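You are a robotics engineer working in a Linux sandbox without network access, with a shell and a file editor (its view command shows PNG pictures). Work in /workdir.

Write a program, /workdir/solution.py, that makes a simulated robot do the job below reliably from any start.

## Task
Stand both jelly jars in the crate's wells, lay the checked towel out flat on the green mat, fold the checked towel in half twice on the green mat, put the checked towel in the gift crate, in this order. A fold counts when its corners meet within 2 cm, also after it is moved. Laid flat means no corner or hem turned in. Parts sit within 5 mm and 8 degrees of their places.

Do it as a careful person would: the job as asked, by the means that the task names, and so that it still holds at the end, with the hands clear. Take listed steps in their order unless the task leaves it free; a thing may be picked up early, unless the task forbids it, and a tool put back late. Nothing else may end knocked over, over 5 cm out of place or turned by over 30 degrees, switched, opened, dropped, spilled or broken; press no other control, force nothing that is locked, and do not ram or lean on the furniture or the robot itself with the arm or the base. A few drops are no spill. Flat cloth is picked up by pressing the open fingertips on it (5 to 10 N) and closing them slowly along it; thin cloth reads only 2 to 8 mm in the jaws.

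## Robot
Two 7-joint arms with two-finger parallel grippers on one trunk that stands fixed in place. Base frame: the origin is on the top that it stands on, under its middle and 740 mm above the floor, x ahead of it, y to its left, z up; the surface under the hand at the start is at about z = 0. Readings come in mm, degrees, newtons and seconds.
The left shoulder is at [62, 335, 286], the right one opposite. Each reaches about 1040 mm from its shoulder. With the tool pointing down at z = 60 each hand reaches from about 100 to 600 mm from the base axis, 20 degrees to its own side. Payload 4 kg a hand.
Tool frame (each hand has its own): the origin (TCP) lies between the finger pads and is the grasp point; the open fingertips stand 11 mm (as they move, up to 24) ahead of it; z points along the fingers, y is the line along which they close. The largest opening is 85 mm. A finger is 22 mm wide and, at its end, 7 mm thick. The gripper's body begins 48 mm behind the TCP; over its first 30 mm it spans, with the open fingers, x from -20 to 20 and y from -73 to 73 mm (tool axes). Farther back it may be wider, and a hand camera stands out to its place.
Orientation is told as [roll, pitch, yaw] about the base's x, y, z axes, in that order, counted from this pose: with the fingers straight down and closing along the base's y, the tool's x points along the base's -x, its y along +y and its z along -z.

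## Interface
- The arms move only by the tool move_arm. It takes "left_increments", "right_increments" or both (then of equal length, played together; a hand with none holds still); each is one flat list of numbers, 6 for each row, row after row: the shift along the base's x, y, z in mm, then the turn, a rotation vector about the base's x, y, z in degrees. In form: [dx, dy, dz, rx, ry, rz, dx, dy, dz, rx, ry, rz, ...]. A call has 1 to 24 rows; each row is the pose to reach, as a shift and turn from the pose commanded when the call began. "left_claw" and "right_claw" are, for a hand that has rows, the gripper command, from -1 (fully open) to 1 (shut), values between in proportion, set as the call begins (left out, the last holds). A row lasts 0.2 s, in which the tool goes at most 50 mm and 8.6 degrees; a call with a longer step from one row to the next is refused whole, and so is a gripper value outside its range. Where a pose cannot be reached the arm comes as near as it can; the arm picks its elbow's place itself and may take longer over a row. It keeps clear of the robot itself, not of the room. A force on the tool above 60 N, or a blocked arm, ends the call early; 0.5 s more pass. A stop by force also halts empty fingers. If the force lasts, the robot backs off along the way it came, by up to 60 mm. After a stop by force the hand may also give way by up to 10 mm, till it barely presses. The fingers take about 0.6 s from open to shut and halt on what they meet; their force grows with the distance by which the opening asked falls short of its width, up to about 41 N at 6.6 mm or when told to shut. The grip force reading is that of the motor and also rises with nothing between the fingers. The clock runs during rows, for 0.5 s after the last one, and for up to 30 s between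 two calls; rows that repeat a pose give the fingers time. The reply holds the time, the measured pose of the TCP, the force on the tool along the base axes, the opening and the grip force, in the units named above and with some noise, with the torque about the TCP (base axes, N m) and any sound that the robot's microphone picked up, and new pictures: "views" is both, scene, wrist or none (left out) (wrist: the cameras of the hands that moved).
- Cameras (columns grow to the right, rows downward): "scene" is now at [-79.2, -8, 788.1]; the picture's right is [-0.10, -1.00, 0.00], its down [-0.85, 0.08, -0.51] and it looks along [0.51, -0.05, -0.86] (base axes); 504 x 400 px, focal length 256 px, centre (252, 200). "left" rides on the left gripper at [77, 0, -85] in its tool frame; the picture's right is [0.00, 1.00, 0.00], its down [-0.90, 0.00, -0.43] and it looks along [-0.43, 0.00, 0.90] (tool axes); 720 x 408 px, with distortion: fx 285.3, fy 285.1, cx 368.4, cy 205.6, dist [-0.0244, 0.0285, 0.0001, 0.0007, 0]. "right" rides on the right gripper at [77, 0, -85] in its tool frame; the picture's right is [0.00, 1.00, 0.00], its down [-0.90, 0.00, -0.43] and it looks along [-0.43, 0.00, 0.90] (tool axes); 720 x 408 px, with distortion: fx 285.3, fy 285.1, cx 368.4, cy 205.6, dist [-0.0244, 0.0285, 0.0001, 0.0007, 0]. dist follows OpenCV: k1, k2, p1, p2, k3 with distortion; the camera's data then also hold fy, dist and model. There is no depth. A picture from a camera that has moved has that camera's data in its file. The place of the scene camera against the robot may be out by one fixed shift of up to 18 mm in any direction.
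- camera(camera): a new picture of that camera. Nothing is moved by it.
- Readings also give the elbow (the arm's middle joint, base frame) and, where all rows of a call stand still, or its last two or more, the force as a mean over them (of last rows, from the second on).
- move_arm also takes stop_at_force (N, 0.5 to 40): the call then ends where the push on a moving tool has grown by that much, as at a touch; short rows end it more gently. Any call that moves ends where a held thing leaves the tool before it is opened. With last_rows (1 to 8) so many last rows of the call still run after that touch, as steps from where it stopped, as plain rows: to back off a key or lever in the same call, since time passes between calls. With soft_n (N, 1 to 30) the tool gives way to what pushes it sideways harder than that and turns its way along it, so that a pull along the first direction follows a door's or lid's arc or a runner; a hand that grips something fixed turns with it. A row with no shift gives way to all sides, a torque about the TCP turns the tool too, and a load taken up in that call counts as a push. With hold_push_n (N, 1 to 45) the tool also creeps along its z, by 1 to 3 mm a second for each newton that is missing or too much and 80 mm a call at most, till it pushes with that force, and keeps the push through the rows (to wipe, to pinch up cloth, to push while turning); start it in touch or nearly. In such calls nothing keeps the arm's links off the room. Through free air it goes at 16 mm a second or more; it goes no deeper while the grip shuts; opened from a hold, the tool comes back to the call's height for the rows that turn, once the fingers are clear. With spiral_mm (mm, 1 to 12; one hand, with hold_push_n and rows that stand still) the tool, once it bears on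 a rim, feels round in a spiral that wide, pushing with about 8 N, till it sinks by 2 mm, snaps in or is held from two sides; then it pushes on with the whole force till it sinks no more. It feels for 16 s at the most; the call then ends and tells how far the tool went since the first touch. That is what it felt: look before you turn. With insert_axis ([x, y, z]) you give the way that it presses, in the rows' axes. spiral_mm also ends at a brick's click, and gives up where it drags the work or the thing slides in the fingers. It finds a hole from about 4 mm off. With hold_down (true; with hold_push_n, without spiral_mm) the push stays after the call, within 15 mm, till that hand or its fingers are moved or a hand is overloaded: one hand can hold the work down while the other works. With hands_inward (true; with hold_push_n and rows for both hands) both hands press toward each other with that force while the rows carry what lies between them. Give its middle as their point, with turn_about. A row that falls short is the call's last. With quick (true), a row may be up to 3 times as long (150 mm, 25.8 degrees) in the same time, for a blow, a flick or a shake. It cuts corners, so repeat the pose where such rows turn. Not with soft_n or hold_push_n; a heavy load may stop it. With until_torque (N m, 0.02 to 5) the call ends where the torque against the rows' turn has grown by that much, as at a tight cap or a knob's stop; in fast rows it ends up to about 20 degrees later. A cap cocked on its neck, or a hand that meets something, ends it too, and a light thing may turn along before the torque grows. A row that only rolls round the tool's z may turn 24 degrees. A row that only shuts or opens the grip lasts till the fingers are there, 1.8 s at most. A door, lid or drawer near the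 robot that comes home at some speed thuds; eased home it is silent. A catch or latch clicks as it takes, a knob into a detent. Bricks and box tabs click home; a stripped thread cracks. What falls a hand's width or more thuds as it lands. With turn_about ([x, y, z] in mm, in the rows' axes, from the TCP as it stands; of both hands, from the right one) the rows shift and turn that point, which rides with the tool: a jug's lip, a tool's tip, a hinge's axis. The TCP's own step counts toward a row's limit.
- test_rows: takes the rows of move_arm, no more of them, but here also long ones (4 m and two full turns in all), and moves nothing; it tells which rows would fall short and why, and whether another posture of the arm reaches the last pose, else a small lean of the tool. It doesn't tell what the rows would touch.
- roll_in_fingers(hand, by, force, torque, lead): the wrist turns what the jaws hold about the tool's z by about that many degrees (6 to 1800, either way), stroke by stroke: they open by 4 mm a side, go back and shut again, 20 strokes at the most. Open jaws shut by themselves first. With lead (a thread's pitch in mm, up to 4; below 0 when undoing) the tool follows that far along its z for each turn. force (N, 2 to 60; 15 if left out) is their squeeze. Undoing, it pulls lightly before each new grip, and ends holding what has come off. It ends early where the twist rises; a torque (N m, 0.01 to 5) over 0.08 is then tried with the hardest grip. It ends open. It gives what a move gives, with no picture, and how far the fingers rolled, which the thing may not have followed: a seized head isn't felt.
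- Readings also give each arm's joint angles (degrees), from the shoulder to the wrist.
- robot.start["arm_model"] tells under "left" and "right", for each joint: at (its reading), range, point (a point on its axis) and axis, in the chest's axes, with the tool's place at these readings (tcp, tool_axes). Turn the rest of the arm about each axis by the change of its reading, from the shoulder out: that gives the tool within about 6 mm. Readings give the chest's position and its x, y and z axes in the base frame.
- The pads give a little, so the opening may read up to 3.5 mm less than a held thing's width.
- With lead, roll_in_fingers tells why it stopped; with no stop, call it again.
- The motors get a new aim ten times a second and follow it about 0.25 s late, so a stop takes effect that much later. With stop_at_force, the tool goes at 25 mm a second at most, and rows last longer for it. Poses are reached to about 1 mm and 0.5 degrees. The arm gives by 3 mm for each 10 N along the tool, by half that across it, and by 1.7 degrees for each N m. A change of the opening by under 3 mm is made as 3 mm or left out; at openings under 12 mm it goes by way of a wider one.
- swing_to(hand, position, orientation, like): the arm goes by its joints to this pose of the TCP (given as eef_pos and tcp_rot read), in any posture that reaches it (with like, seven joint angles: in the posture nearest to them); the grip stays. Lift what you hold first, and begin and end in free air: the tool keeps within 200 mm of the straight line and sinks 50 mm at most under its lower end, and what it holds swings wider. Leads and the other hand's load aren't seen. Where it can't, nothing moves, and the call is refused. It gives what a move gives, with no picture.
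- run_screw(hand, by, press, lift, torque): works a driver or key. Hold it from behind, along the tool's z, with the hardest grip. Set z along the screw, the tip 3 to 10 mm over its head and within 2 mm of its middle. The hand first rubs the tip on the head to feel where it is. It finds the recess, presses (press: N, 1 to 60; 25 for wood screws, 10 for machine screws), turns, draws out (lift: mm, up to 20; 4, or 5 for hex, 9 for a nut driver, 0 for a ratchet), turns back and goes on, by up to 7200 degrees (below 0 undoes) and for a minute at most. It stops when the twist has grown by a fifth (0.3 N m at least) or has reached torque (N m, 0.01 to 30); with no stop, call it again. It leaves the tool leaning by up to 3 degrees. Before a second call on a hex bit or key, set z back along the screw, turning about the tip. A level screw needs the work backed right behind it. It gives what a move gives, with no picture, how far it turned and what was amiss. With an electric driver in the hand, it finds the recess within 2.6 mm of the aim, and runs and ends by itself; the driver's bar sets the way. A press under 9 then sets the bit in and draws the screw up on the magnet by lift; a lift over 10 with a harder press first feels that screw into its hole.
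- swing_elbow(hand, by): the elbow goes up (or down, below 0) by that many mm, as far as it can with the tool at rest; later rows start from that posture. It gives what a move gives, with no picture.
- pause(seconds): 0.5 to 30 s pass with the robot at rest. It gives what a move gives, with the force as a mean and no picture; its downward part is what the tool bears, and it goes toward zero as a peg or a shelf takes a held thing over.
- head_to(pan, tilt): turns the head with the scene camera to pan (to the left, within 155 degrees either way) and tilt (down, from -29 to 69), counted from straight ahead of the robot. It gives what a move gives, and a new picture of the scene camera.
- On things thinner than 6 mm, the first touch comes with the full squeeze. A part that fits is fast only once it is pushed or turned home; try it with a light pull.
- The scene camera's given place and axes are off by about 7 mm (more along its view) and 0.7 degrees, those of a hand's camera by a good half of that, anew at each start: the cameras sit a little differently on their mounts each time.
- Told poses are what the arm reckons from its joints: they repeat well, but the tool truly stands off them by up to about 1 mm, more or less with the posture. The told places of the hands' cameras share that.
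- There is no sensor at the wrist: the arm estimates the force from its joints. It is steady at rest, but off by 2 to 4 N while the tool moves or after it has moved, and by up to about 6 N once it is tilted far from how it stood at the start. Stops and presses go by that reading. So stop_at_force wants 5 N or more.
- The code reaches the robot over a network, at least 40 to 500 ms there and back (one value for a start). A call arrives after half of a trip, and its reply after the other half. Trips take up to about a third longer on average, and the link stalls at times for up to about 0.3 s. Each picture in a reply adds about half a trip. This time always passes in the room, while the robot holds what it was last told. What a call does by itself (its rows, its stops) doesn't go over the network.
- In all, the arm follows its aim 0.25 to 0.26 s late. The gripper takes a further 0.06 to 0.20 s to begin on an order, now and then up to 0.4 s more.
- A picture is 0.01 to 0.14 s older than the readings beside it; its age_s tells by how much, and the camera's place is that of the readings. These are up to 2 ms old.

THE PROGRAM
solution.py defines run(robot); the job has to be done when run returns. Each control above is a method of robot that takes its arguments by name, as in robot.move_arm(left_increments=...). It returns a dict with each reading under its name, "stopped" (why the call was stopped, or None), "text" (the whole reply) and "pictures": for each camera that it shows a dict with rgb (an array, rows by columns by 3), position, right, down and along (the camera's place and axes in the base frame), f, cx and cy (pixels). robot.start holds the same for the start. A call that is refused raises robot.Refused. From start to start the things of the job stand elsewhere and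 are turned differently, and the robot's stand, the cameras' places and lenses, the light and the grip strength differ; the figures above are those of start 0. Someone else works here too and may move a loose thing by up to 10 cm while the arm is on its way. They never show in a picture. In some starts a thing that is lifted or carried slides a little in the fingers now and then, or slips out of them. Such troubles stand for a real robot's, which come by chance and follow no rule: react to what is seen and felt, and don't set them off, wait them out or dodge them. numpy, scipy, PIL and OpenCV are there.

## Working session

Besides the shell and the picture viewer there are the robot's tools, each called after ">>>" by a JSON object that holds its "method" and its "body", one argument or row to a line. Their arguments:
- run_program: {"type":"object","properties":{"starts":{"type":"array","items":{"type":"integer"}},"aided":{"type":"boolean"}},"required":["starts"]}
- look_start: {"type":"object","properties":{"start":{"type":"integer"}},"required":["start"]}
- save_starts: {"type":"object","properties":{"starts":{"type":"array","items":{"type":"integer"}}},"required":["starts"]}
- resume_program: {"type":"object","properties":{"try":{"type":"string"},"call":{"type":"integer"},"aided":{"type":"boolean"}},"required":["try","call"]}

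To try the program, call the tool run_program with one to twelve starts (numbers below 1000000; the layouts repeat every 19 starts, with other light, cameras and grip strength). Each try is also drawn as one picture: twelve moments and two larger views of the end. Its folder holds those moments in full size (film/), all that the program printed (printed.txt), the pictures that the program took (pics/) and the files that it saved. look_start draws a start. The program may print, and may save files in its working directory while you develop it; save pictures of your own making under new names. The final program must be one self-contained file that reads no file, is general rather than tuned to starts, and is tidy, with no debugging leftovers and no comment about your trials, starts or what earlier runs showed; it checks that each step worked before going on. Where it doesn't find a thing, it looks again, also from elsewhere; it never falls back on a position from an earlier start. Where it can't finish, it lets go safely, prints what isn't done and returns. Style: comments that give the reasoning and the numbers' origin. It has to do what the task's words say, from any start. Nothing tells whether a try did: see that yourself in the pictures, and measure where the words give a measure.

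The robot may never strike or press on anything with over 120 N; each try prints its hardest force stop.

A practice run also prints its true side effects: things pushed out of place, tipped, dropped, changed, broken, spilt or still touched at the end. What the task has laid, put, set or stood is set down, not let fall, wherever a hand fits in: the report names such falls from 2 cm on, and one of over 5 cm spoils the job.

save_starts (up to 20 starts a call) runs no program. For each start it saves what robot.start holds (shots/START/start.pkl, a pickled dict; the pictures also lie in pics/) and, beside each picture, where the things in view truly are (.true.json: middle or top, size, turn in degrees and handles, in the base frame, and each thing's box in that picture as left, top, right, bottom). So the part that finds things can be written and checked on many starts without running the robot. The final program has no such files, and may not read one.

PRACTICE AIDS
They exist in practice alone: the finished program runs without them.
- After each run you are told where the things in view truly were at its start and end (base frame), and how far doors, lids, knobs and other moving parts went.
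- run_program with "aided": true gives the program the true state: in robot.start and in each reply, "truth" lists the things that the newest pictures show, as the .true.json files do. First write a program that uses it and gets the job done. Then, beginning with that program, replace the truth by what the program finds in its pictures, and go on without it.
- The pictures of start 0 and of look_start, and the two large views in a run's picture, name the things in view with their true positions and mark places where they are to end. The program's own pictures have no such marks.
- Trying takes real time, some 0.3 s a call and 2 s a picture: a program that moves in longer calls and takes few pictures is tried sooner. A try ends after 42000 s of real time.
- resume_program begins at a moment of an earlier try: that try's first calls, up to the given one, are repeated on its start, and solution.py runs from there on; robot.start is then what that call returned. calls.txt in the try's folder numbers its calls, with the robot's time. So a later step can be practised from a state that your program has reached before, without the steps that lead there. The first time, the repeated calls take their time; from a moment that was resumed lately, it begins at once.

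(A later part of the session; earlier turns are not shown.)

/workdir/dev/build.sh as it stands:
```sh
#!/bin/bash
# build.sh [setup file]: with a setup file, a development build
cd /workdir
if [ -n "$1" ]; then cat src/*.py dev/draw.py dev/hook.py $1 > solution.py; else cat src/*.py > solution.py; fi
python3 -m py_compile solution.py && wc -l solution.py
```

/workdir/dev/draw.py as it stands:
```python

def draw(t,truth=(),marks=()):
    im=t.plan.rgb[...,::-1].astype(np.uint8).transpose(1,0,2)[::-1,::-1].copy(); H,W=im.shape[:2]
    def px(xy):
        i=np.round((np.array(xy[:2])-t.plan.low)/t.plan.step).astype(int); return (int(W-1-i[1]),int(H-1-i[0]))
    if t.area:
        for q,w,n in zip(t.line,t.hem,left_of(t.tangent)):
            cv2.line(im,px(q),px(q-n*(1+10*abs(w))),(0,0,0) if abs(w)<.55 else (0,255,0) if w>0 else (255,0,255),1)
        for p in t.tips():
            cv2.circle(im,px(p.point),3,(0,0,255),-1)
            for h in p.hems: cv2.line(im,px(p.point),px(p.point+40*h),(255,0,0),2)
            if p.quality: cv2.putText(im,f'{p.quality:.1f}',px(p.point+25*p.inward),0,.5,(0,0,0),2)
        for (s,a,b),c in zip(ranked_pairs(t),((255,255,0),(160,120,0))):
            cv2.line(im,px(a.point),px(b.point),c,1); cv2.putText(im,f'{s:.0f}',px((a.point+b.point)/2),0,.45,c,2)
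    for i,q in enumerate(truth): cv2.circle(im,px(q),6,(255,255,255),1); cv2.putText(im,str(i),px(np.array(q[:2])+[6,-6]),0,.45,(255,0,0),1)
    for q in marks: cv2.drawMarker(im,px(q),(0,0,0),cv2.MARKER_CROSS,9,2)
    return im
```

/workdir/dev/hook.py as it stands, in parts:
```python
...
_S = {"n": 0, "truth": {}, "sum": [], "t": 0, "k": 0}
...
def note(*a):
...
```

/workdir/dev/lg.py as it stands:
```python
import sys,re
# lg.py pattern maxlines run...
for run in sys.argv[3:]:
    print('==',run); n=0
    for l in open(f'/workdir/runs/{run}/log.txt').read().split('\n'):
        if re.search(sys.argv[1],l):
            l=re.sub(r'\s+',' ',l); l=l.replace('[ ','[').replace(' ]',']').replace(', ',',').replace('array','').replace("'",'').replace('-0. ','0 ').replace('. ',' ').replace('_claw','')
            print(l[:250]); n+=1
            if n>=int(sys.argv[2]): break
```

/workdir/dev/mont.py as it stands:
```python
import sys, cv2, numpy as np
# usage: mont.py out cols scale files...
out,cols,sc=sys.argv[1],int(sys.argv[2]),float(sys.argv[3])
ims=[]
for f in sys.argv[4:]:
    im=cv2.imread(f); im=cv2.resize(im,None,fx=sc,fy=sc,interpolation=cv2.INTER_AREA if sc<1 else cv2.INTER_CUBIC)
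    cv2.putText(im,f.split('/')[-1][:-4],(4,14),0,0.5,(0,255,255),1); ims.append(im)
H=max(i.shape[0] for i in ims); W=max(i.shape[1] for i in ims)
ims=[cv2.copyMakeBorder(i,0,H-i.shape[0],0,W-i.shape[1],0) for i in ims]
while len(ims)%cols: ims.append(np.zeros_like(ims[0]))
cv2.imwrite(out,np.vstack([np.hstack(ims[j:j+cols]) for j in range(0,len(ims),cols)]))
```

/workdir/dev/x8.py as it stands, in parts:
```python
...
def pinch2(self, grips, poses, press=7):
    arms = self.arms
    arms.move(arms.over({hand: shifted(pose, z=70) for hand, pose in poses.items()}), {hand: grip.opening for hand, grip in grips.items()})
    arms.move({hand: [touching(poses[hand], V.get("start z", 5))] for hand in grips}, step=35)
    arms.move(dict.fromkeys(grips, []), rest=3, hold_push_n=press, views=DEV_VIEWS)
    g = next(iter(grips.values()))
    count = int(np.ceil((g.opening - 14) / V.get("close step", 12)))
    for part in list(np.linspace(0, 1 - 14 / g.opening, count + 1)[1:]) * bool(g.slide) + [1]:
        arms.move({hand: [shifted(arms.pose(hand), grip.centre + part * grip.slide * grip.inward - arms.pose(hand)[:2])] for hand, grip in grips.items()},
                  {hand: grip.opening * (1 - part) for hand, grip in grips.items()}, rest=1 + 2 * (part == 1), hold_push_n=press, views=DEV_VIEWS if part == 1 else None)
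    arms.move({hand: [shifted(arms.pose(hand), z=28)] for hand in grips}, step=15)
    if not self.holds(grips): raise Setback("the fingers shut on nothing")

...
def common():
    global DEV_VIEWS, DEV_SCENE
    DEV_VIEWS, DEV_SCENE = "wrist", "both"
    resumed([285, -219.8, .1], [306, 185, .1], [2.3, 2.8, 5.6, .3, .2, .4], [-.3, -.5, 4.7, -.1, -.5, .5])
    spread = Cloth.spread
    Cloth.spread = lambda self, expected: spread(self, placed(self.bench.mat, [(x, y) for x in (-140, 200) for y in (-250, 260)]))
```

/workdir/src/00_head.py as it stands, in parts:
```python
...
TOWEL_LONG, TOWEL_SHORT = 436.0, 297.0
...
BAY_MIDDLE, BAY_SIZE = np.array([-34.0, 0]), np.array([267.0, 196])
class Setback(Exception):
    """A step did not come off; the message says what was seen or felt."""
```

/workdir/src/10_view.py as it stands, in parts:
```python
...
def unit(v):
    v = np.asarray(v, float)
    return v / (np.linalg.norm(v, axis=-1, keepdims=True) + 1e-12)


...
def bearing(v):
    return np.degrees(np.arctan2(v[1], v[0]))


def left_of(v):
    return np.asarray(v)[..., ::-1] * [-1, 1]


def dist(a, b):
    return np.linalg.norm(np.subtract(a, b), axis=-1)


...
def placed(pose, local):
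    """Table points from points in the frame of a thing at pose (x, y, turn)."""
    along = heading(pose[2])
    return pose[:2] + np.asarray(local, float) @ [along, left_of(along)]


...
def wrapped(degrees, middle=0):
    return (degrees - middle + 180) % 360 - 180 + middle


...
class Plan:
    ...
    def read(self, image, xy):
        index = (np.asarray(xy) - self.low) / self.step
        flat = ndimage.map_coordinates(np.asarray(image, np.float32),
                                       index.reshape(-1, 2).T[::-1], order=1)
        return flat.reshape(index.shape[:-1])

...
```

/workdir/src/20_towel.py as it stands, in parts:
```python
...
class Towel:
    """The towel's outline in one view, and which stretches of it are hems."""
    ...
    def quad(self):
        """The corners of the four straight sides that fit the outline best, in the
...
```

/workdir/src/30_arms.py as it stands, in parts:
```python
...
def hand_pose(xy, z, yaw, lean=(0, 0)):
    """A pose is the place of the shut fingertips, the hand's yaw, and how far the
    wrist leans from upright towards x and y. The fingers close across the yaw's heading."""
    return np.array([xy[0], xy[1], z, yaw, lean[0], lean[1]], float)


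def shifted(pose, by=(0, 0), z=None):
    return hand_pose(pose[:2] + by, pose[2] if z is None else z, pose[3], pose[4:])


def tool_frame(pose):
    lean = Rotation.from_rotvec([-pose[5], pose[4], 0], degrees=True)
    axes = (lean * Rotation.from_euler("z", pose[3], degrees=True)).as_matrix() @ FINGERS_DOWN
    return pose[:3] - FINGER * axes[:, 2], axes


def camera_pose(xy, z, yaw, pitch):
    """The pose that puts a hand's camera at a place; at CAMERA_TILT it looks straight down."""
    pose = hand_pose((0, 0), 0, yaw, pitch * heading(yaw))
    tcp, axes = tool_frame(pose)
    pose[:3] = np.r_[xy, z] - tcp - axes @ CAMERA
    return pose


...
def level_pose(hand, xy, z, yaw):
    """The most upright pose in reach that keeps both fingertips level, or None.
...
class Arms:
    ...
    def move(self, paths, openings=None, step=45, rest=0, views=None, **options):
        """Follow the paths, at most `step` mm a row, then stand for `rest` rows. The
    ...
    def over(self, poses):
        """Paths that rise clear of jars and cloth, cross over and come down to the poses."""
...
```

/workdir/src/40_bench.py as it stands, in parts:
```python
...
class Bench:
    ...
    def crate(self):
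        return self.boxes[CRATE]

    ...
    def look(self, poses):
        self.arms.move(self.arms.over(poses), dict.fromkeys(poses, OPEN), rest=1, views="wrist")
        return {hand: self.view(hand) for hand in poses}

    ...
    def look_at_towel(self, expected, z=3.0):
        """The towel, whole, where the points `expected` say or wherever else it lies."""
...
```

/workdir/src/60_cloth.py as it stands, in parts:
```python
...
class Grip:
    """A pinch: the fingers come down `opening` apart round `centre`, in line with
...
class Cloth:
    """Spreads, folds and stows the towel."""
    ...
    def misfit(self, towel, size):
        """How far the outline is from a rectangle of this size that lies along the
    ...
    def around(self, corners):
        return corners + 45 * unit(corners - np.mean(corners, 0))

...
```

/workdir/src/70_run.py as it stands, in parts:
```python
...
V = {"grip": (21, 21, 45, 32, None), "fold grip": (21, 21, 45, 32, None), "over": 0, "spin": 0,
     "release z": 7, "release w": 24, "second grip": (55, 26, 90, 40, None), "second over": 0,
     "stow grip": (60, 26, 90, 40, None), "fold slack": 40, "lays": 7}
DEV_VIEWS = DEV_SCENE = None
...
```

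```bash
cd /workdir; sed -n '103,104p;115,119p' runs/012_start5/calls.txt; cat >> dev/x8.py <<'E'

def fold2b(self, towel):
    arms = self.arms
    nr, fr, fl, nl = corners = towel.quad()
    along = unit(nl + fl - nr - fr); out = -left_of(along)
    w = V["open2"]; c = w - V["outside"]
    start, goal = nr + V["a2"] * unit(fr - nr), nl + V["a2"] * unit(fl - nl)
    grip = Grip(start + (c - w / 2) * along, along, w)
    yaw = wrapped(bearing(out) + V["yaw2"], -130)
    pose = level_pose("right", grip.centre, 0, yaw)
    pinch2(self, {"right": grip}, {"right": pose}, V["press2"])
    a = shifted(pose, grip.point - pose[:2]); b = hand_pose(goal - (c - V["over2"]) * along, 0, yaw, V["lean2"] * along)
    radius = dist(start, goal) / 2 - c
    legs = ((0.05, 35), (0.3, 0.72 * radius), (0.5, 0.85 * radius))
    arms.move({"right": [shifted(a + part * (b - a), z=z) for part, z in legs]}, step=30, views="both")
    legs = ((0.7, 0.75 * radius), (0.97, 40), (1, V["end z2"]))
    arms.move({"right": [shifted(a + part * (b - a), z=z) for part, z in legs]}, step=25, views="both")
    here = arms.pose("right"); wide = V["release w2"]
    closing = tool_frame(here)[1][:, 1]; closing *= np.sign(closing[:2] @ along)
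    arms.move({"right": [shifted(here, wide / 2 * closing[:2], z=here[2] - min(closing[2], 0) * wide / 2)]}, {"right": wide}, step=12, rest=2, views="wrist")
    here = arms.pose("right"); up = -tool_frame(here)[1][:, 2]
    arms.move({"right": [shifted(here, 60 * up[:2], z=here[2] + 60 * up[2])]}, step=20, views="wrist")
    towel = self.bench.look_at_towel(self.around(np.array([(nr + nl) / 2, (fr + fl) / 2, fl, nl])), 8.0)
    note("towel", towel); self.misfit(towel, (TOWEL_SHORT / 2, TOWEL_LONG / 2))
    return towel

def stow2(self, towel):
    arms, bench = self.arms, self.bench
    nr, fr, fl, nl = corners = towel.quad()
    along = unit(nl + fl - nr - fr); out = -left_of(along)
    w = V["open3"]; c = w - V["outside3"]
    grip = Grip(nr + V["a3"] * unit(fr - nr) + (c - w / 2) * along, along, w)
    side = V["a3"] - dist(nr, fr) / 2
    yaw = wrapped(bearing(out), -130); turn = wrapped(bench.crate[2] - bearing(along))
    pose = level_pose("right", grip.centre, 0, yaw)
    arms.move(arms.over({"left": hand_pose((330, 620), 260, 90)}))
    pinch2(self, {"right": grip}, {"right": pose}, V["press3"])
    drop = TOWEL_LONG / 2 - c
    def at(x, z): return hand_pose(placed(bench.crate, (x, -side)), z, yaw + turn)
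    far, near = BAY_MIDDLE[0] + BAY_SIZE[0] / 2, BAY_MIDDLE[0] - BAY_SIZE[0] / 2
    end = near + 14 + c - 8
    arms.move({"right": [shifted(pose, (c + 20) * along, z=70), shifted(pose, 130 * along, z=drop + 70)]}, step=30, views="both")
    arms.move({"right": [at(far - 50, drop + 70), at(far - 8, drop + 50)]}, step=35, views="both")
    arms.move({"right": [at(far - 8, drop + 15), at(far - 70, drop - 35), at(end + 18, 38), at(end, 18)]}, step=22, views="both")
    arms.move({"right": [shifted(arms.pose("right"), (-6, 0))]}, {"right": 34}, rest=1, views="wrist")
    arms.move({"right": [shifted(arms.pose("right"), z=120)]}, step=30)
    view = bench.look({"right": camera_pose(bench.crate[:2] + (-20, -10), 340, -90, 20)})["right"]
    towel = Towel(view, bench.crate[:2], 10.0)
    note("towel", towel); self.misfit(towel, (TOWEL_LONG / 2, TOWEL_SHORT / 2))

def after_fold1():
    def spread(self, expected):
        towel = self.bench.look_at_towel(placed(self.bench.mat, [(x, y) for x in (-20, 195) for y in (-245, 260)]), 5.0)
        note("towel", towel); return towel
    Cloth.spread = spread; Cloth.fold_lengthwise = lambda self, towel: towel
E
cat > dev/s7.py <<'E'
def setup(k):
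    common(); after_fold1()
    V.update({"open2": 50, "outside": 5, "a2": 65, "yaw2": 0, "press2": 8, "over2": 0, "lean2": 0, "end z2": 14, "release w2": 56,
              "open3": 56, "outside3": 6, "a3": 70, "press3": 8})
    Cloth.fold_across, Cloth.stow = fold2b, stow2
E
cat dev/x8.py dev/s7.py > dev/s_tmp.py; dev/build.sh dev/s_tmp.py
```

```text
103 254.2 s move_arm
104 254.4 s test_rows
115 283.9 s move_arm
116 284.1 s test_rows
117 288.5 s move_arm
118 294.4 s move_arm
119 296.0 s move_arm
1545 solution.py
```

>>> {"method": "resume_program", "body": {
  "try": "012_start5",
  "call": 117,
  "aided": true
}}

```text
start 5: the program ran to its end; ended at 345 s after 34 calls; force stops 0; side effects: none; picture: runs/013_start5/film.png
truly, at the start (base frame, mm): cactus jelly jar middle [276.0, 435.0, 41.0], turned -103.0 degrees; cactus jelly jar middle [405.0, 373.0, 41.0], turned 177.0 degrees; checked towel middle [578.0, -328.0, 23.0], its own corners [[662.0, -442.0, 20.0], [566.0, -426.0, 1.0], [465.0, -234.0, 9.0], [634.0, -407.0, 37.0]], 21% lying open; green mat top [285.0, -220.0, 2.0], turned 90.0 degrees; gift crate top [269.0, 185.0, 5.0], turned 90.0 degrees; gift crate middle [303.0, 185.0, 20.0], turned 90.0 degrees
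truly, at the end (base frame, mm): cactus jelly jar middle [445.0, 251.0, 46.0], turned -126.0 degrees; cactus jelly jar middle [446.0, 116.0, 46.0], turned 170.0 degrees; checked towel middle [305.0, 140.0, 35.0], its own corners [[325.0, 49.0, 16.0], [271.0, 182.0, 18.0], [243.0, 92.0, 6.0], [364.0, 51.0, 1.0]], 18% lying open; green mat top [285.0, -220.0, 2.0], turned 90.0 degrees; gift crate top [272.0, 185.0, 5.0], turned 90.0 degrees; gift crate middle [306.0, 185.0, 20.0], turned 90.0 degrees; press lid middle [348.0, 565.0, 21.0], turned 90.0 degrees; press base middle [310.0, 780.0, 14.0], turned 90.0 degrees; press lever middle [190.0, 530.0, 25.0], turned 180.0 degrees; tortilla press leaflet middle [46.0, 810.0, 133.0], turned 90.0 degrees; post rack middle [395.0, 945.0, 10.0], turned 90.0 degrees
0.48 | 0.28 | 0.14[42,95,144,128] | sim 345s wall 447s
```

```bash
cd /workdir; python3 dev/lg.py . 90 013_start5 | grep -v "test every"
```

```text
== 013_start5
2 look_at_towel.look t 290.1 {right: -1.0,left: -1.0} l:[420.1 200.8 260.2 90.3 -0.2 -0.] F[1.0,-0.5,-1.8] w84.8 q[49 12 37 -8 79] r:[519.7 -211.3 209.8 0 26.2 0.1] F[-3.6,0.1,1.9] w85.2 q[-8 57 -55 29 144]
TOWEL 2 area 0.48 open 0.5 top 18.0 own [[316,-431,13],[318,-428,9],[311,6,3],[312,-7,9]] d03 424 d12 434 d01 5 d23 14 dmax 437
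3 fold2b.pinch2 t 293.2 {right: -0.18} r:[367.1 -411.1 69.7 0.3 0 -0.2] F[-2.0,-1.3,0.4] w50.5 q[-57 37 -60 49 144]
4 fold2b.pinch2 t 294.4 r:[366.9 -410.5 7 0.3 0 -0.1] F[-1.2,0.9,1.0] w50.5 q[-48 44 -48 63 132]
5 fold2b.pinch2 t 295.8 {hold_push_n: 8} r:[367.3 -410.9 1.5 -0.1 -0.5 -0.2] F[-1.9,0.4,6.7] w50.8 q[-48 44 -46 65 130]
 open 0.5 top 19.0 own [[316,-431,12],[318,-428,9],[311,6,3],[312,-7,9]] d03 424 d12 434 d01 5 d23 14 dmax 437
6 fold2b.pinch2 t 296.9 {hold_push_n: 8,right: 0.11} r:[367 -404.7 3.4 -0.2 -0.6 -0.2] F[-0.9,-0.2,8.7] w38.0 q[-47 43 -47 65 129]
7 fold2b.pinch2 t 297.9 {hold_push_n: 8,right: 0.39} r:[367.1 -398.7 4.7 -0.1 -0.6 0.] F[-0.4,-1.5,12.4] w25.5 q[-46 43 -47 64 128]
8 fold2b.pinch2 t 299.4 {hold_push_n: 8,right: 0.67} r:[366.7 -394 5 -0.1 -0.5 0.1] F[-0.9,-1.2,9.8] w14.0 q[-45 43 -47 64 126]
9 fold2b.pinch2 t 300.8 {hold_push_n: 8,right: 1.0} r:[366.3 -388.1 4.6 0 -0.3 0.3] F[-0.5,-5.5,7.4] w2.8 q[-43 43 -47 64 125]
 open 0.49 top 24.0 own [[325,-418,6],[322,-425,12],[311,6,3],[312,-7,8]] d03 411 d12 431 d01 10 d23 14 dmax 431
10 fold2b.pinch2 t 301.9 r:[365.9 -386.5 25.8 0.1 -0.3 0.2] F[-4.0,-1.2,-2.0] w2.5 q[-46 41 -51 59 130]
11 fold2b t 304.3 r:[365 -212.1 148.3 0.1 0.1 -0.1] F[-1.5,-2.2,-0.6] w2.5 q[-29 29 -68 33 122]
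 open 0.36 top 167.0 own [[319,-238,149],[325,-293,7],[311,6,3],[312,-7,8]] d03 271 d12 299 d01 152 d23 14 dmax 299
12 fold2b t 307.2 r:[364.7 -38.7 13.4 0 -0.1 -0.] F[-2.2,-1.3,0.5] w2.5 q[14 48 -45 50 91]
 open 0.29 top 33.0 own [[315,-59,14],[334,-196,8],[311,6,3],[312,-7,9]] d03 52 d12 203 d01 138 d23 14 dmax 203
13 fold2b t 309.0 {right: -0.32} r:[364.1 -11.3 13.4 0.1 -0.1 -0.1] F[-2.6,-0.1,0.6] w56.0 q[17 49 -45 49 90]
 open 0.29 top 35.0 own [[314,-4,22],[334,-197,12],[311,6,3],[311,-7,5]] d03 18 d12 204 d01 194 d23 13 dmax 204
14 fold2b t 310.5 r:[364.7 -11.5 74.1 0.1 -0.2 -0.2] F[-0.3,0.9,0.9] w56.0 q[14 44 -51 42 95]
 open 0.29 top 35.0 own [[314,-4,21],[334,-197,12],[311,6,3],[311,-7,5]] d03 17 d12 204 d01 194 d23 13 dmax 204
16 look_at_towel.look t 313.2 {right: -1.0,left: -1.0} l:[420.1 200.4 260.2 90.3 0.2 0.] F[0.7,-0.1,-1.0] w84.8 q[49 13 36 -8 79] r:[529.4 -102.2 208.7 -0.1 25.9 0.3] F[-2.4,1.5,1.9] w85.2 q[6 62 -54 29 139]
18 look_at_towel.look t 315.3 {right: -1.0,left: -1.0} l:[420.2 200.3 259.9 89.8 -0.2 -0.1] F[0.1,0.0,-0.8] w84.8 q[49 12 36 -7 79] r:[460.5 -127.2 217.9 0 26.2 -0.] F[-4.6,1.8,2.5] w85.2 q[-3 53 -59 24 132]
TOWEL 18 area 0.28 open 0.29 top 35.0 own [[314,-4,21],[334,-197,12],[311,6,3],[311,-7,5]] d03 17 d12 204 d01 194 d23 13 dmax 204
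NOTE quad [[257.0,-277.0],[446.0,-212.0],[452.0,2.0],[325.0,6.0]] sides [200.5 214.5 126.7 292.] lacking [52.7 0.8 1 0.8] area 1.123
19 stow2 t 318.7 l:[329.8 620.3 260 89.8 0.3 -0.] F[1.4,0.0,-0.1] w84.8 q[-4 18 57 -16 155]
20 stow2.pinch2 t 321.1 {right: -0.32} r:[325.6 -233.4 70.2 -8.4 0 -0.] F[-0.2,-0.2,0.8] w56.0 q[-20 30 -53 42 105]
21 stow2.pinch2 t 322.2 r:[326.9 -233.1 7 -8.3 0 -0.] F[-1.3,0.0,1.2] w56.0 q[-7 37 -37 60 90]
22 stow2.pinch2 t 323.6 {hold_push_n: 8} r:[327 -232.8 3.2 -8.2 -0.1 -0.2] F[-2.3,0.5,5.6] w56.5 q[-6 37 -35 62 88]
 open 0.29 top 34.0 own [[314,-4,21],[333,-197,6],[311,6,3],[311,-7,5]] d03 17 d12 204 d01 195 d23 13 dmax 204
23 stow2.pinch2 t 324.6 {hold_push_n: 8,right: -0.07} r:[327.6 -226.6 4.9 -8.6 -0.2 -0.7] F[-1.3,-0.1,11.1] w44.5 q[-6 37 -36 61 88]
24 stow2.pinch2 t 325.6 {hold_push_n: 8,right: 0.18} r:[328.3 -222.8 6.1 -8.6 -0.4 -0.6] F[-2.7,0.0,9.9] w35.2 q[-5 37 -36 61 88]
25 stow2.pinch2 t 326.6 {hold_push_n: 8,right: 0.42} r:[328.9 -217.6 7.2 -8.4 -0.4 -0.5] F[-1.9,-0.4,9.0] w23.5 q[-5 37 -37 60 88]
26 stow2.pinch2 t 327.7 {hold_push_n: 8,right: 0.67} r:[328.7 -213.9 7.7 -8.6 -0.3 -0.1] F[-0.3,-3.2,9.6] w14.0 q[-4 37 -37 59 87]
27 stow2.pinch2 t 329.1 {hold_push_n: 8,right: 1.0} r:[329.4 -206.2 7.7 -8.3 -0.2 0.2] F[-3.1,-3.6,8.1] w1.5 q[-2 38 -38 58 87]
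 open 0.26 top 45.0 own [[314,-4,21],[333,-192,6],[311,6,3],[311,-7,5]] d03 17 d12 199 d01 190 d23 13 dmax 199
28 stow2.pinch2 t 330.1 r:[329.2 -204.2 25.5 -8.3 -0.1 0.1] F[-3.3,-1.0,-1.2] w1.5 q[-6 36 -42 53 92]
29 stow2 t 332.7 r:[344.8 -104.4 238.3 -8.7 0 -0.2] F[-1.6,-0.3,-2.7] w1.5 q[-11 22 -67 22 109]
 open 0.11 top 250.0 own [[326,-101,3],[356,-111,183],[320,-176,21],[336,-130,3]] d03 31 d12 178 d01 183 d23 52 dmax 183
30 stow2 t 335.9 r:[397.8 215.3 218.1 -89.8 0.2 -0.2] F[-2.6,1.2,1.8] w1.5 q[50 53 -27 21 23]
 open 0.18 top 225.0 own [[350,43,3],[378,176,143],[293,110,35],[378,18,15]] d03 39 d12 152 d01 195 d23 127 dmax 203
31 stow2 t 339.8 r:[194.5 215 18.3 -89.7 -0.2 0.1] F[-0.4,0.5,0.7] w1.5 q[63 53 -24 25 -3]
 open 0.18 top 89.0 own [[325,48,17],[268,182,17],[243,91,6],[365,51,1]] d03 43 d12 95 d01 146 d23 128 dmax 164
32 stow2 t 341.1 {right: 0.2} r:[188.6 215.1 18 -90 -0.1 0.1] F[-1.2,0.8,0.7] w34.5 q[63 53 -24 24 -4]
 open 0.18 top 89.0 own [[325,48,17],[272,181,19],[243,92,6],[364,51,1]] d03 42 d12 95 d01 143 d23 128 dmax 160
33 stow2 t 342.5 r:[188.8 214.7 119.9 -90.1 -0.1 0.1] F[-1.9,-0.6,1.4] w34.5 q[62 45 -27 21 -1]
34 stow2.look t 344.6 {right: -1.0} r:[285.8 140 212.4 -90 -0.3 -20.] F[-1.5,0.2,-0.8] w85.2 q[30 25 -38 10 20]
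 open 0.18 top 88.0 own [[325,49,16],[271,182,18],[243,92,6],[364,51,1]] d03 42 d12 95 d01 144 d23 128 dmax 162
TOWEL 34 area 0.14 open 0.18 top 88.0 own [[325,49,16],[271,182,18],[243,92,6],[364,51,1]] d03 42 d12 95 d01 144 d23 128 dmax 162
NOTE quad [[328.0,9.0],[418.0,69.0],[260.0,251.0],[185.0,199.0]] sides [108.6 241.1 91.3 237.1] lacking [32.4 44 10.8 2.9] area 0.573
```

```bash
cd /workdir; R=runs/013_start5; python3 dev/mont.py view/a.png 3 0.9 $R/p002_look_right.png $R/p005_pinch2_right.png $R/p009_pinch2_right.png $R/p011_fold2b_right.png $R/p013_fold2b_right.png $R/p018_look_right.png
```

```text
(no output)
```

View /workdir/view/a.png

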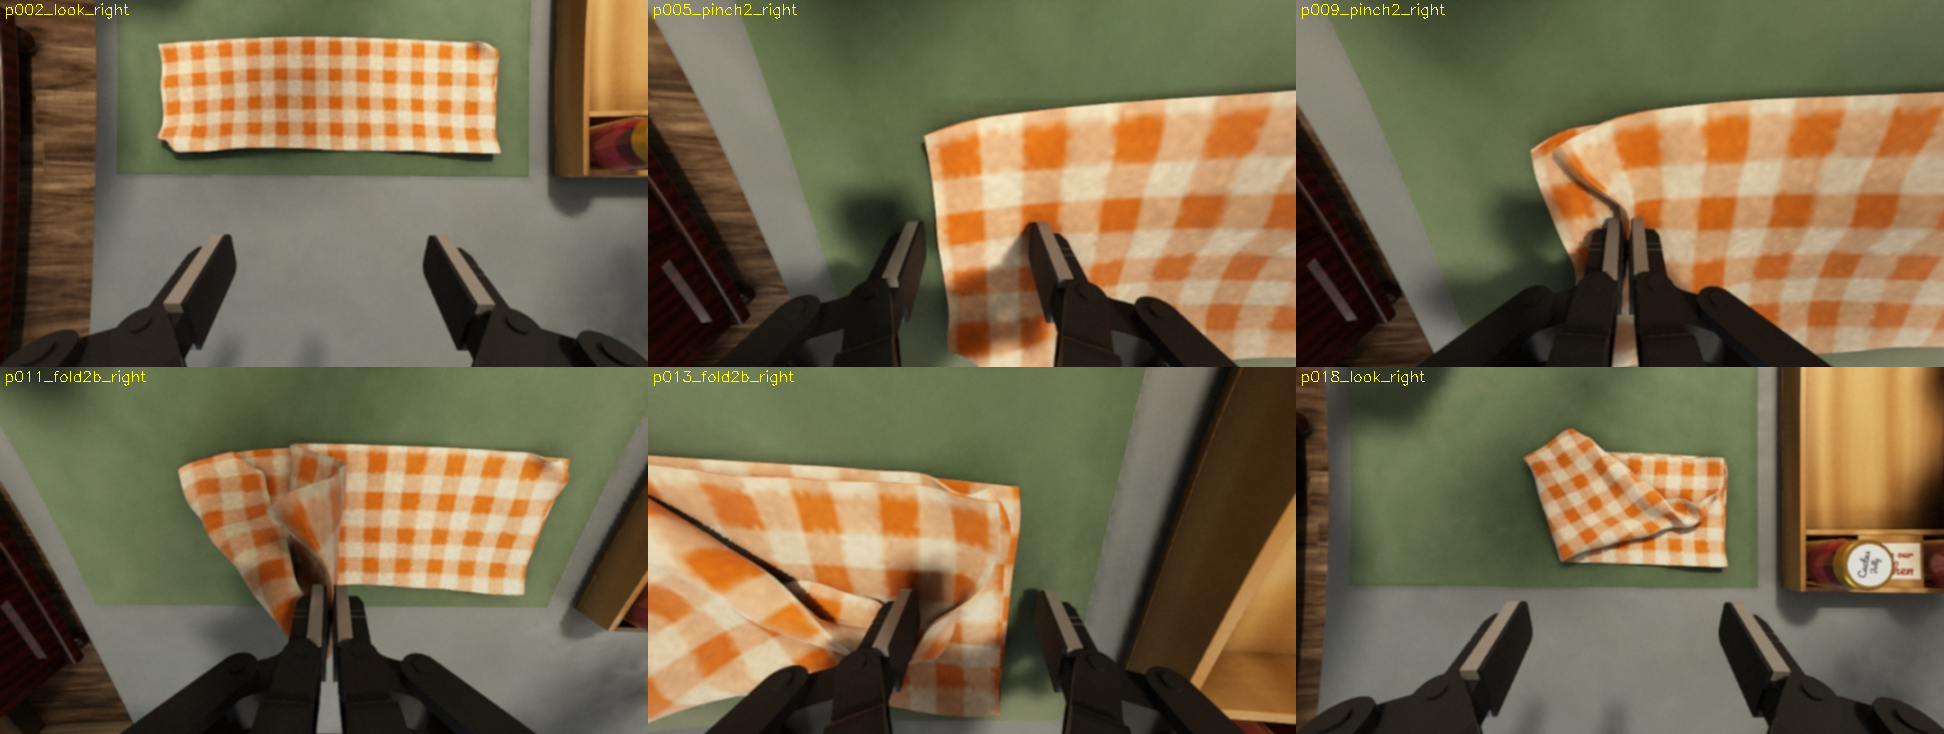

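```bash
cd /workdir; python3 - <<'E'
p='dev/x8.py'; s=open(p).read()
s=s.replace('''    pinch2(self, {"right": grip}, {"right": pose}, V["press2"])
''','''    pose[4:] -= V["tilt2"] * along
    pinch2(self, {"right": grip}, {"right": pose}, V["press2"])
''')
s=s.replace('''    legs = ((0.7, 0.75 * radius)''','''    own = _S["truth"]["checked towel"]["own_corners"]
    if sorted(c[2] for c in own)[2] < 80: raise Setback("one layer only")
    legs = ((0.7, 0.75 * radius)''')
s=s.replace('''    arms.move(arms.over({"left": hand_pose((330, 620), 260, 90)}))
''','''    pose[4:] -= V["tilt3"] * along
    arms.move(arms.over({"left": hand_pose((330, 620), 260, 90)}))
''')
s=s.replace('''rest=1 + 2 * (part == 1), hold_push_n=press, views=DEV_VIEWS if part == 1 else None)''','''rest=1 + 2 * (part == 1), hold_push_n=press, views=DEV_VIEWS)''')
s=s.replace('''    note("towel", towel); self.misfit(towel, (TOWEL_SHORT / 2, TOWEL_LONG / 2))
    return towel

def stow2''','''    note("towel", towel); self.misfit(towel, (TOWEL_SHORT / 2, TOWEL_LONG / 2))
    if towel.area > 0.275 * 436 * 297: raise Setback("askew")
    return towel

def stow2''')
open(p,'w').write(s)
E
cat > dev/s7.py <<'E'
def setup(k):
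    common(); after_fold1()
    V.update({"open2": 56, "outside": 5, "a2": 65, "yaw2": 0, "press2": 10, "over2": 0, "lean2": 0, "end z2": 14, "release w2": 60, "tilt2": 4,
              "open3": 56, "outside3": 6, "a3": 70, "press3": 8, "tilt3": 6})
    Cloth.fold_across, Cloth.stow = fold2b, stow2
E
cat dev/x8.py dev/s7.py > dev/s_tmp.py; dev/build.sh dev/s_tmp.py
```

```text
1550 solution.py
```

>>> {"method": "resume_program", "body": {
  "try": "012_start5",
  "call": 117,
  "aided": true
}}

```text
start 5: the program ran to its end; ended at 346 s after 33 calls; force stops 0; side effects: none; picture: runs/014_start5/film.png
truly, at the start (base frame, mm): cactus jelly jar middle [276.0, 435.0, 41.0], turned -103.0 degrees; cactus jelly jar middle [405.0, 373.0, 41.0], turned 177.0 degrees; checked towel middle [578.0, -328.0, 23.0], its own corners [[662.0, -442.0, 20.0], [566.0, -426.0, 1.0], [465.0, -234.0, 9.0], [634.0, -407.0, 37.0]], 21% lying open; green mat top [285.0, -220.0, 2.0], turned 90.0 degrees; gift crate top [269.0, 185.0, 5.0], turned 90.0 degrees; gift crate middle [303.0, 185.0, 20.0], turned 90.0 degrees
truly, at the end (base frame, mm): cactus jelly jar middle [445.0, 251.0, 46.0], turned -126.0 degrees; cactus jelly jar middle [446.0, 116.0, 46.0], turned 170.0 degrees; checked towel middle [266.0, 184.0, 12.0], its own corners [[376.0, 229.0, 10.0], [355.0, 240.0, 12.0], [340.0, 256.0, 6.0], [362.0, 257.0, 6.0]], 26% lying open; green mat top [285.0, -220.0, 2.0], turned 90.0 degrees; gift crate top [272.0, 185.0, 5.0], turned 90.0 degrees; gift crate middle [306.0, 185.0, 20.0], turned 90.0 degrees; press lid middle [348.0, 565.0, 21.0], turned 90.0 degrees; press base middle [310.0, 780.0, 14.0], turned 90.0 degrees; press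 lever middle [190.0, 530.0, 25.0], turned 180.0 degrees; tortilla press leaflet middle [46.0, 810.0, 133.0], turned 90.0 degrees; post rack middle [395.0, 945.0, 10.0], turned 90.0 degrees
0.48 | 0.24[18,114,108,11] | 0.36[32,23,24,22] | sim 346s wall 462s
```

```bash
cd /workdir; python3 dev/lg.py . 90 014_start5 | grep -v "test every" | tail -n +6 | sed 's/ q\[[^]]*\]//g'
```

```text
5 fold2b.pinch2 t 296.1 {hold_push_n: 10} r:[367.6 -407.5 0.8 0.2 0.2 -3.9] F[-1.4,0.0,5.2] w56.5
 open 0.5 top 18.0 own [[316,-431,13],[318,-428,9],[311,6,3],[312,-7,9]] d03 424 d12 434 d01 5 d23 14 dmax 437
6 fold2b.pinch2 t 297.1 {hold_push_n: 10,right: -0.07} r:[367.2 -405.9 1.9 0.1 0 -3.2] F[-1.6,-5.1,8.0] w46.5
 open 0.5 top 18.0 own [[316,-430,13],[318,-427,10],[311,6,3],[312,-7,9]] d03 423 d12 433 d01 5 d23 14 dmax 436
7 fold2b.pinch2 t 298.2 {hold_push_n: 10,right: 0.18} r:[366.7 -399 2.8 -0.1 0 -3.] F[-3.6,-8.9,10.8] w35.2
 open 0.49 top 20.0 own [[317,-427,16],[322,-423,11],[311,6,3],[312,-7,9]] d03 420 d12 429 d01 8 d23 14 dmax 433
8 fold2b.pinch2 t 299.3 {hold_push_n: 10,right: 0.42} r:[366.8 -392.4 3.6 0.1 0 -3.2] F[-3.8,-9.5,11.9] w24.5
 open 0.49 top 28.0 own [[323,-427,18],[322,-416,11],[311,6,3],[312,-7,9]] d03 420 d12 422 d01 13 d23 14 dmax 433
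9 fold2b.pinch2 t 300.4 {hold_push_n: 10,right: 0.67} r:[366.6 -384.2 4.3 0.1 -0.1 -3.8] F[-0.9,-4.9,10.5] w12.5
 open 0.47 top 30.0 own [[335,-416,29],[329,-407,14],[311,6,3],[312,-7,9]] d03 410 d12 414 d01 18 d23 14 dmax 423
10 fold2b.pinch2 t 301.9 {hold_push_n: 10,right: 1.0} r:[366.4 -380.1 5.1 -0.2 -0.2 -3.6] F[-3.3,-4.5,7.7] w6.0
 open 0.46 top 44.0 own [[335,-411,24],[331,-402,22],[311,6,3],[312,-7,9]] d03 405 d12 409 d01 10 d23 14 dmax 418
11 fold2b.pinch2 t 303.5 r:[365.7 -378.9 25.2 0 -0.1 -3.8] F[-2.2,0.1,-0.4] w2.5
12 fold2b t 305.7 r:[365.9 -211.7 142.7 0.3 0.3 -2.] F[-1.6,-0.7,2.0] w2.5
 open 0.3 top 180.0 own [[322,-238,137],[341,-256,115],[311,5,3],[311,-9,7]] d03 264 d12 286 d01 34 d23 15 dmax 286
13 fold2b t 308.4 r:[363.9 -44.8 15.6 0.2 0 -0.2] F[-4.3,0.7,6.3] w2.5
 open 0.26 top 61.0 own [[314,-61,9],[345,-85,39],[311,5,3],[311,-8,8]] d03 53 d12 103 d01 49 d23 14 dmax 103
14 fold2b t 310.2 {right: -0.41} r:[364.4 -15.6 14 -0.2 -0.2 -0.2] F[-1.1,-1.7,-0.1] w60.5
 open 0.26 top 45.0 own [[310,3,21],[355,-92,45],[311,5,3],[311,-6,5]] d03 18 d12 114 d01 108 d23 11 dmax 114
15 fold2b t 311.7 r:[364.6 -16.1 73.6 -0.2 -0.2 -0.3] F[-3.8,0.8,-0.5] w60.5
 open 0.26 top 44.0 own [[310,3,21],[353,-93,44],[311,5,3],[311,-6,5]] d03 18 d12 114 d01 108 d23 11 dmax 114
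17 look_at_towel.look t 314.4 {right: -1.0,left: -1.0} l:[420.1 200.6 260.2 90.3 0.2 0.] F[0.8,0.9,-1.1] w84.8 r:[529.6 -102.1 209.7 0.2 25.7 0.4] F[-1.8,3.2,2.9] w85.2
TOWEL 17 area 0.24 open 0.26 top 44.0 own [[310,3,21],[353,-93,44],[311,5,3],[311,-6,5]] d03 18 d12 114 d01 108 d23 11 dmax 114
NOTE quad [[302.0,-214.0],[445.0,-211.0],[445.0,6.0],[304.0,7.0]] sides [143.3 216.8 140.8 221.] lacking [0.8 1.6 3 0.8] area 0.948
18 stow2 t 317.9 l:[329.4 620.4 260 89.9 0.2 -0.1] F[-0.7,-0.2,-0.2] w84.8
19 stow2.pinch2 t 321.1 {right: -0.32} r:[371.3 -190.9 69.8 -0.2 0.4 -6.1] F[-0.5,-0.2,0.5] w56.5
20 stow2.pinch2 t 322.2 r:[372.4 -189.9 7.4 -0.2 0 -6.] F[-1.3,-0.2,1.2] w56.5
21 stow2.pinch2 t 323.6 {hold_push_n: 8} r:[372.5 -189.5 1.8 -0.1 -0.1 -5.8] F[-2.0,-0.7,1.8] w56.5
 open 0.26 top 44.0 own [[310,3,21],[353,-93,44],[311,5,3],[311,-6,5]] d03 18 d12 114 d01 108 d23 11 dmax 114
22 stow2.pinch2 t 324.6 {hold_push_n: 8,right: -0.07} r:[371.3 -187 3.2 -0.1 -0.1 -5.7] F[-1.1,-6.4,6.2] w46.5
 open 0.26 top 44.0 own [[310,3,21],[353,-93,44],[311,5,3],[311,-6,5]] d03 18 d12 114 d01 108 d23 11 dmax 114
23 stow2.pinch2 t 325.7 {hold_push_n: 8,right: 0.18} r:[371.9 -181.1 3.9 -0.4 0.1 -5.4] F[-3.6,-9.3,9.0] w35.2
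 open 0.25 top 44.0 own [[310,3,21],[353,-93,44],[311,5,3],[311,-6,5]] d03 18 d12 114 d01 108 d23 11 dmax 114
24 stow2.pinch2 t 326.8 {hold_push_n: 8,right: 0.42} r:[372.9 -172.6 4.5 -0.5 -0.1 -6.] F[-2.3,-5.1,8.0] w23.2
 open 0.24 top 46.0 own [[310,3,21],[352,-91,46],[311,5,3],[311,-6,5]] d03 18 d12 113 d01 106 d23 11 dmax 113
25 stow2.pinch2 t 327.9 {hold_push_n: 8,right: 0.67} r:[372.3 -169.4 4.9 -0.6 -0.3 -6.] F[-0.6,-6.6,8.6] w16.5
 open 0.23 top 46.0 own [[310,4,20],[351,-89,46],[311,5,3],[311,-4,5]] d03 17 d12 111 d01 105 d23 9 dmax 111
26 stow2.pinch2 t 329.4 {hold_push_n: 8,right: 1.0} r:[371.8 -161.7 6 -0.3 -0.3 -6.1] F[-1.5,-4.9,9.5] w12.5
 open 0.24 top 47.0 own [[312,13,20],[349,-80,47],[311,11,3],[312,5,5]] d03 17 d12 108 d01 104 d23 6 dmax 108
27 stow2.pinch2 t 330.9 r:[370.7 -161.3 25.7 -0.3 -0.3 -6.1] F[-3.0,-0.4,-0.8] w3.5
28 stow2 t 333.5 r:[372.8 -60.1 238.3 -0.4 0.2 -6.1] F[-1.1,-0.3,-0.8] w3.5
 open 0.07 top 271.0 own [[329,-31,53],[315,-34,80],[324,-87,40],[313,-63,52]] d03 36 d12 67 d01 31 d23 29 dmax 67
29 stow2 t 337.1 r:[397.9 186.9 217.1 -89.7 -0.1 -0.] F[-1.8,-1.5,-1.0] w3.5
 open 0.06 top 250.0 own [[401,229,28],[419,240,55],[367,241,20],[390,252,32]] d03 26 d12 63 d01 34 d23 28 dmax 63
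30 stow2 t 341.0 r:[195.1 187.6 21.1 -90.1 0 -0.2] F[0.3,0.6,4.0] w3.5
 open 0.24 top 54.0 own [[376,229,10],[355,240,12],[340,256,6],[362,257,6]] d03 32 d12 23 d01 24 d23 22 dmax 45
31 stow2 t 342.1 {right: 0.2} r:[187.9 186.6 18.5 -90.1 0.1 -0.] F[-1.3,-0.9,-1.2] w33.5
 open 0.26 top 40.0 own [[376,229,10],[355,240,12],[340,256,6],[362,257,6]] d03 32 d12 23 d01 24 d23 22 dmax 45
32 stow2 t 343.8 r:[188.2 186.6 120.3 -90.1 0.1 -0.1] F[-2.2,-1.6,-0.5] w33.5
33 stow2.look t 345.6 {right: -1.0} r:[286.7 139.4 212.2 -90 0.2 -20.] F[-1.2,1.1,1.4] w85.2
 open 0.26 top 34.0 own [[376,229,10],[355,240,12],[340,256,6],[362,257,6]] d03 32 d12 23 d01 24 d23 22 dmax 45
TOWEL 33 area 0.36 open 0.26 top 34.0 own [[376,229,10],[355,240,12],[340,256,6],[362,257,6]] d03 32 d12 23 d01 24 d23 22 dmax 45
NOTE quad [[157.0,71.0],[396.0,71.0],[398.0,267.0],[157.0,302.0]] sides [239.1 196.2 243.1 230.3] lacking [29.6 27.2 18.1 2.8] area 1.43
```

```bash
cd /workdir; R=runs/014_start5; python3 dev/mont.py view/a.png 3 0.9 $R/p007_pinch2_right.png $R/p009_pinch2_right.png $R/p010_pinch2_right.png $R/p012_fold2b_right.png $R/p013_fold2b_right.png $R/p017_look_right.png $R/p026_pinch2_right.png $R/p028_stow2_right.png $R/p033_look_right.png
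```

```text
(no output)
```

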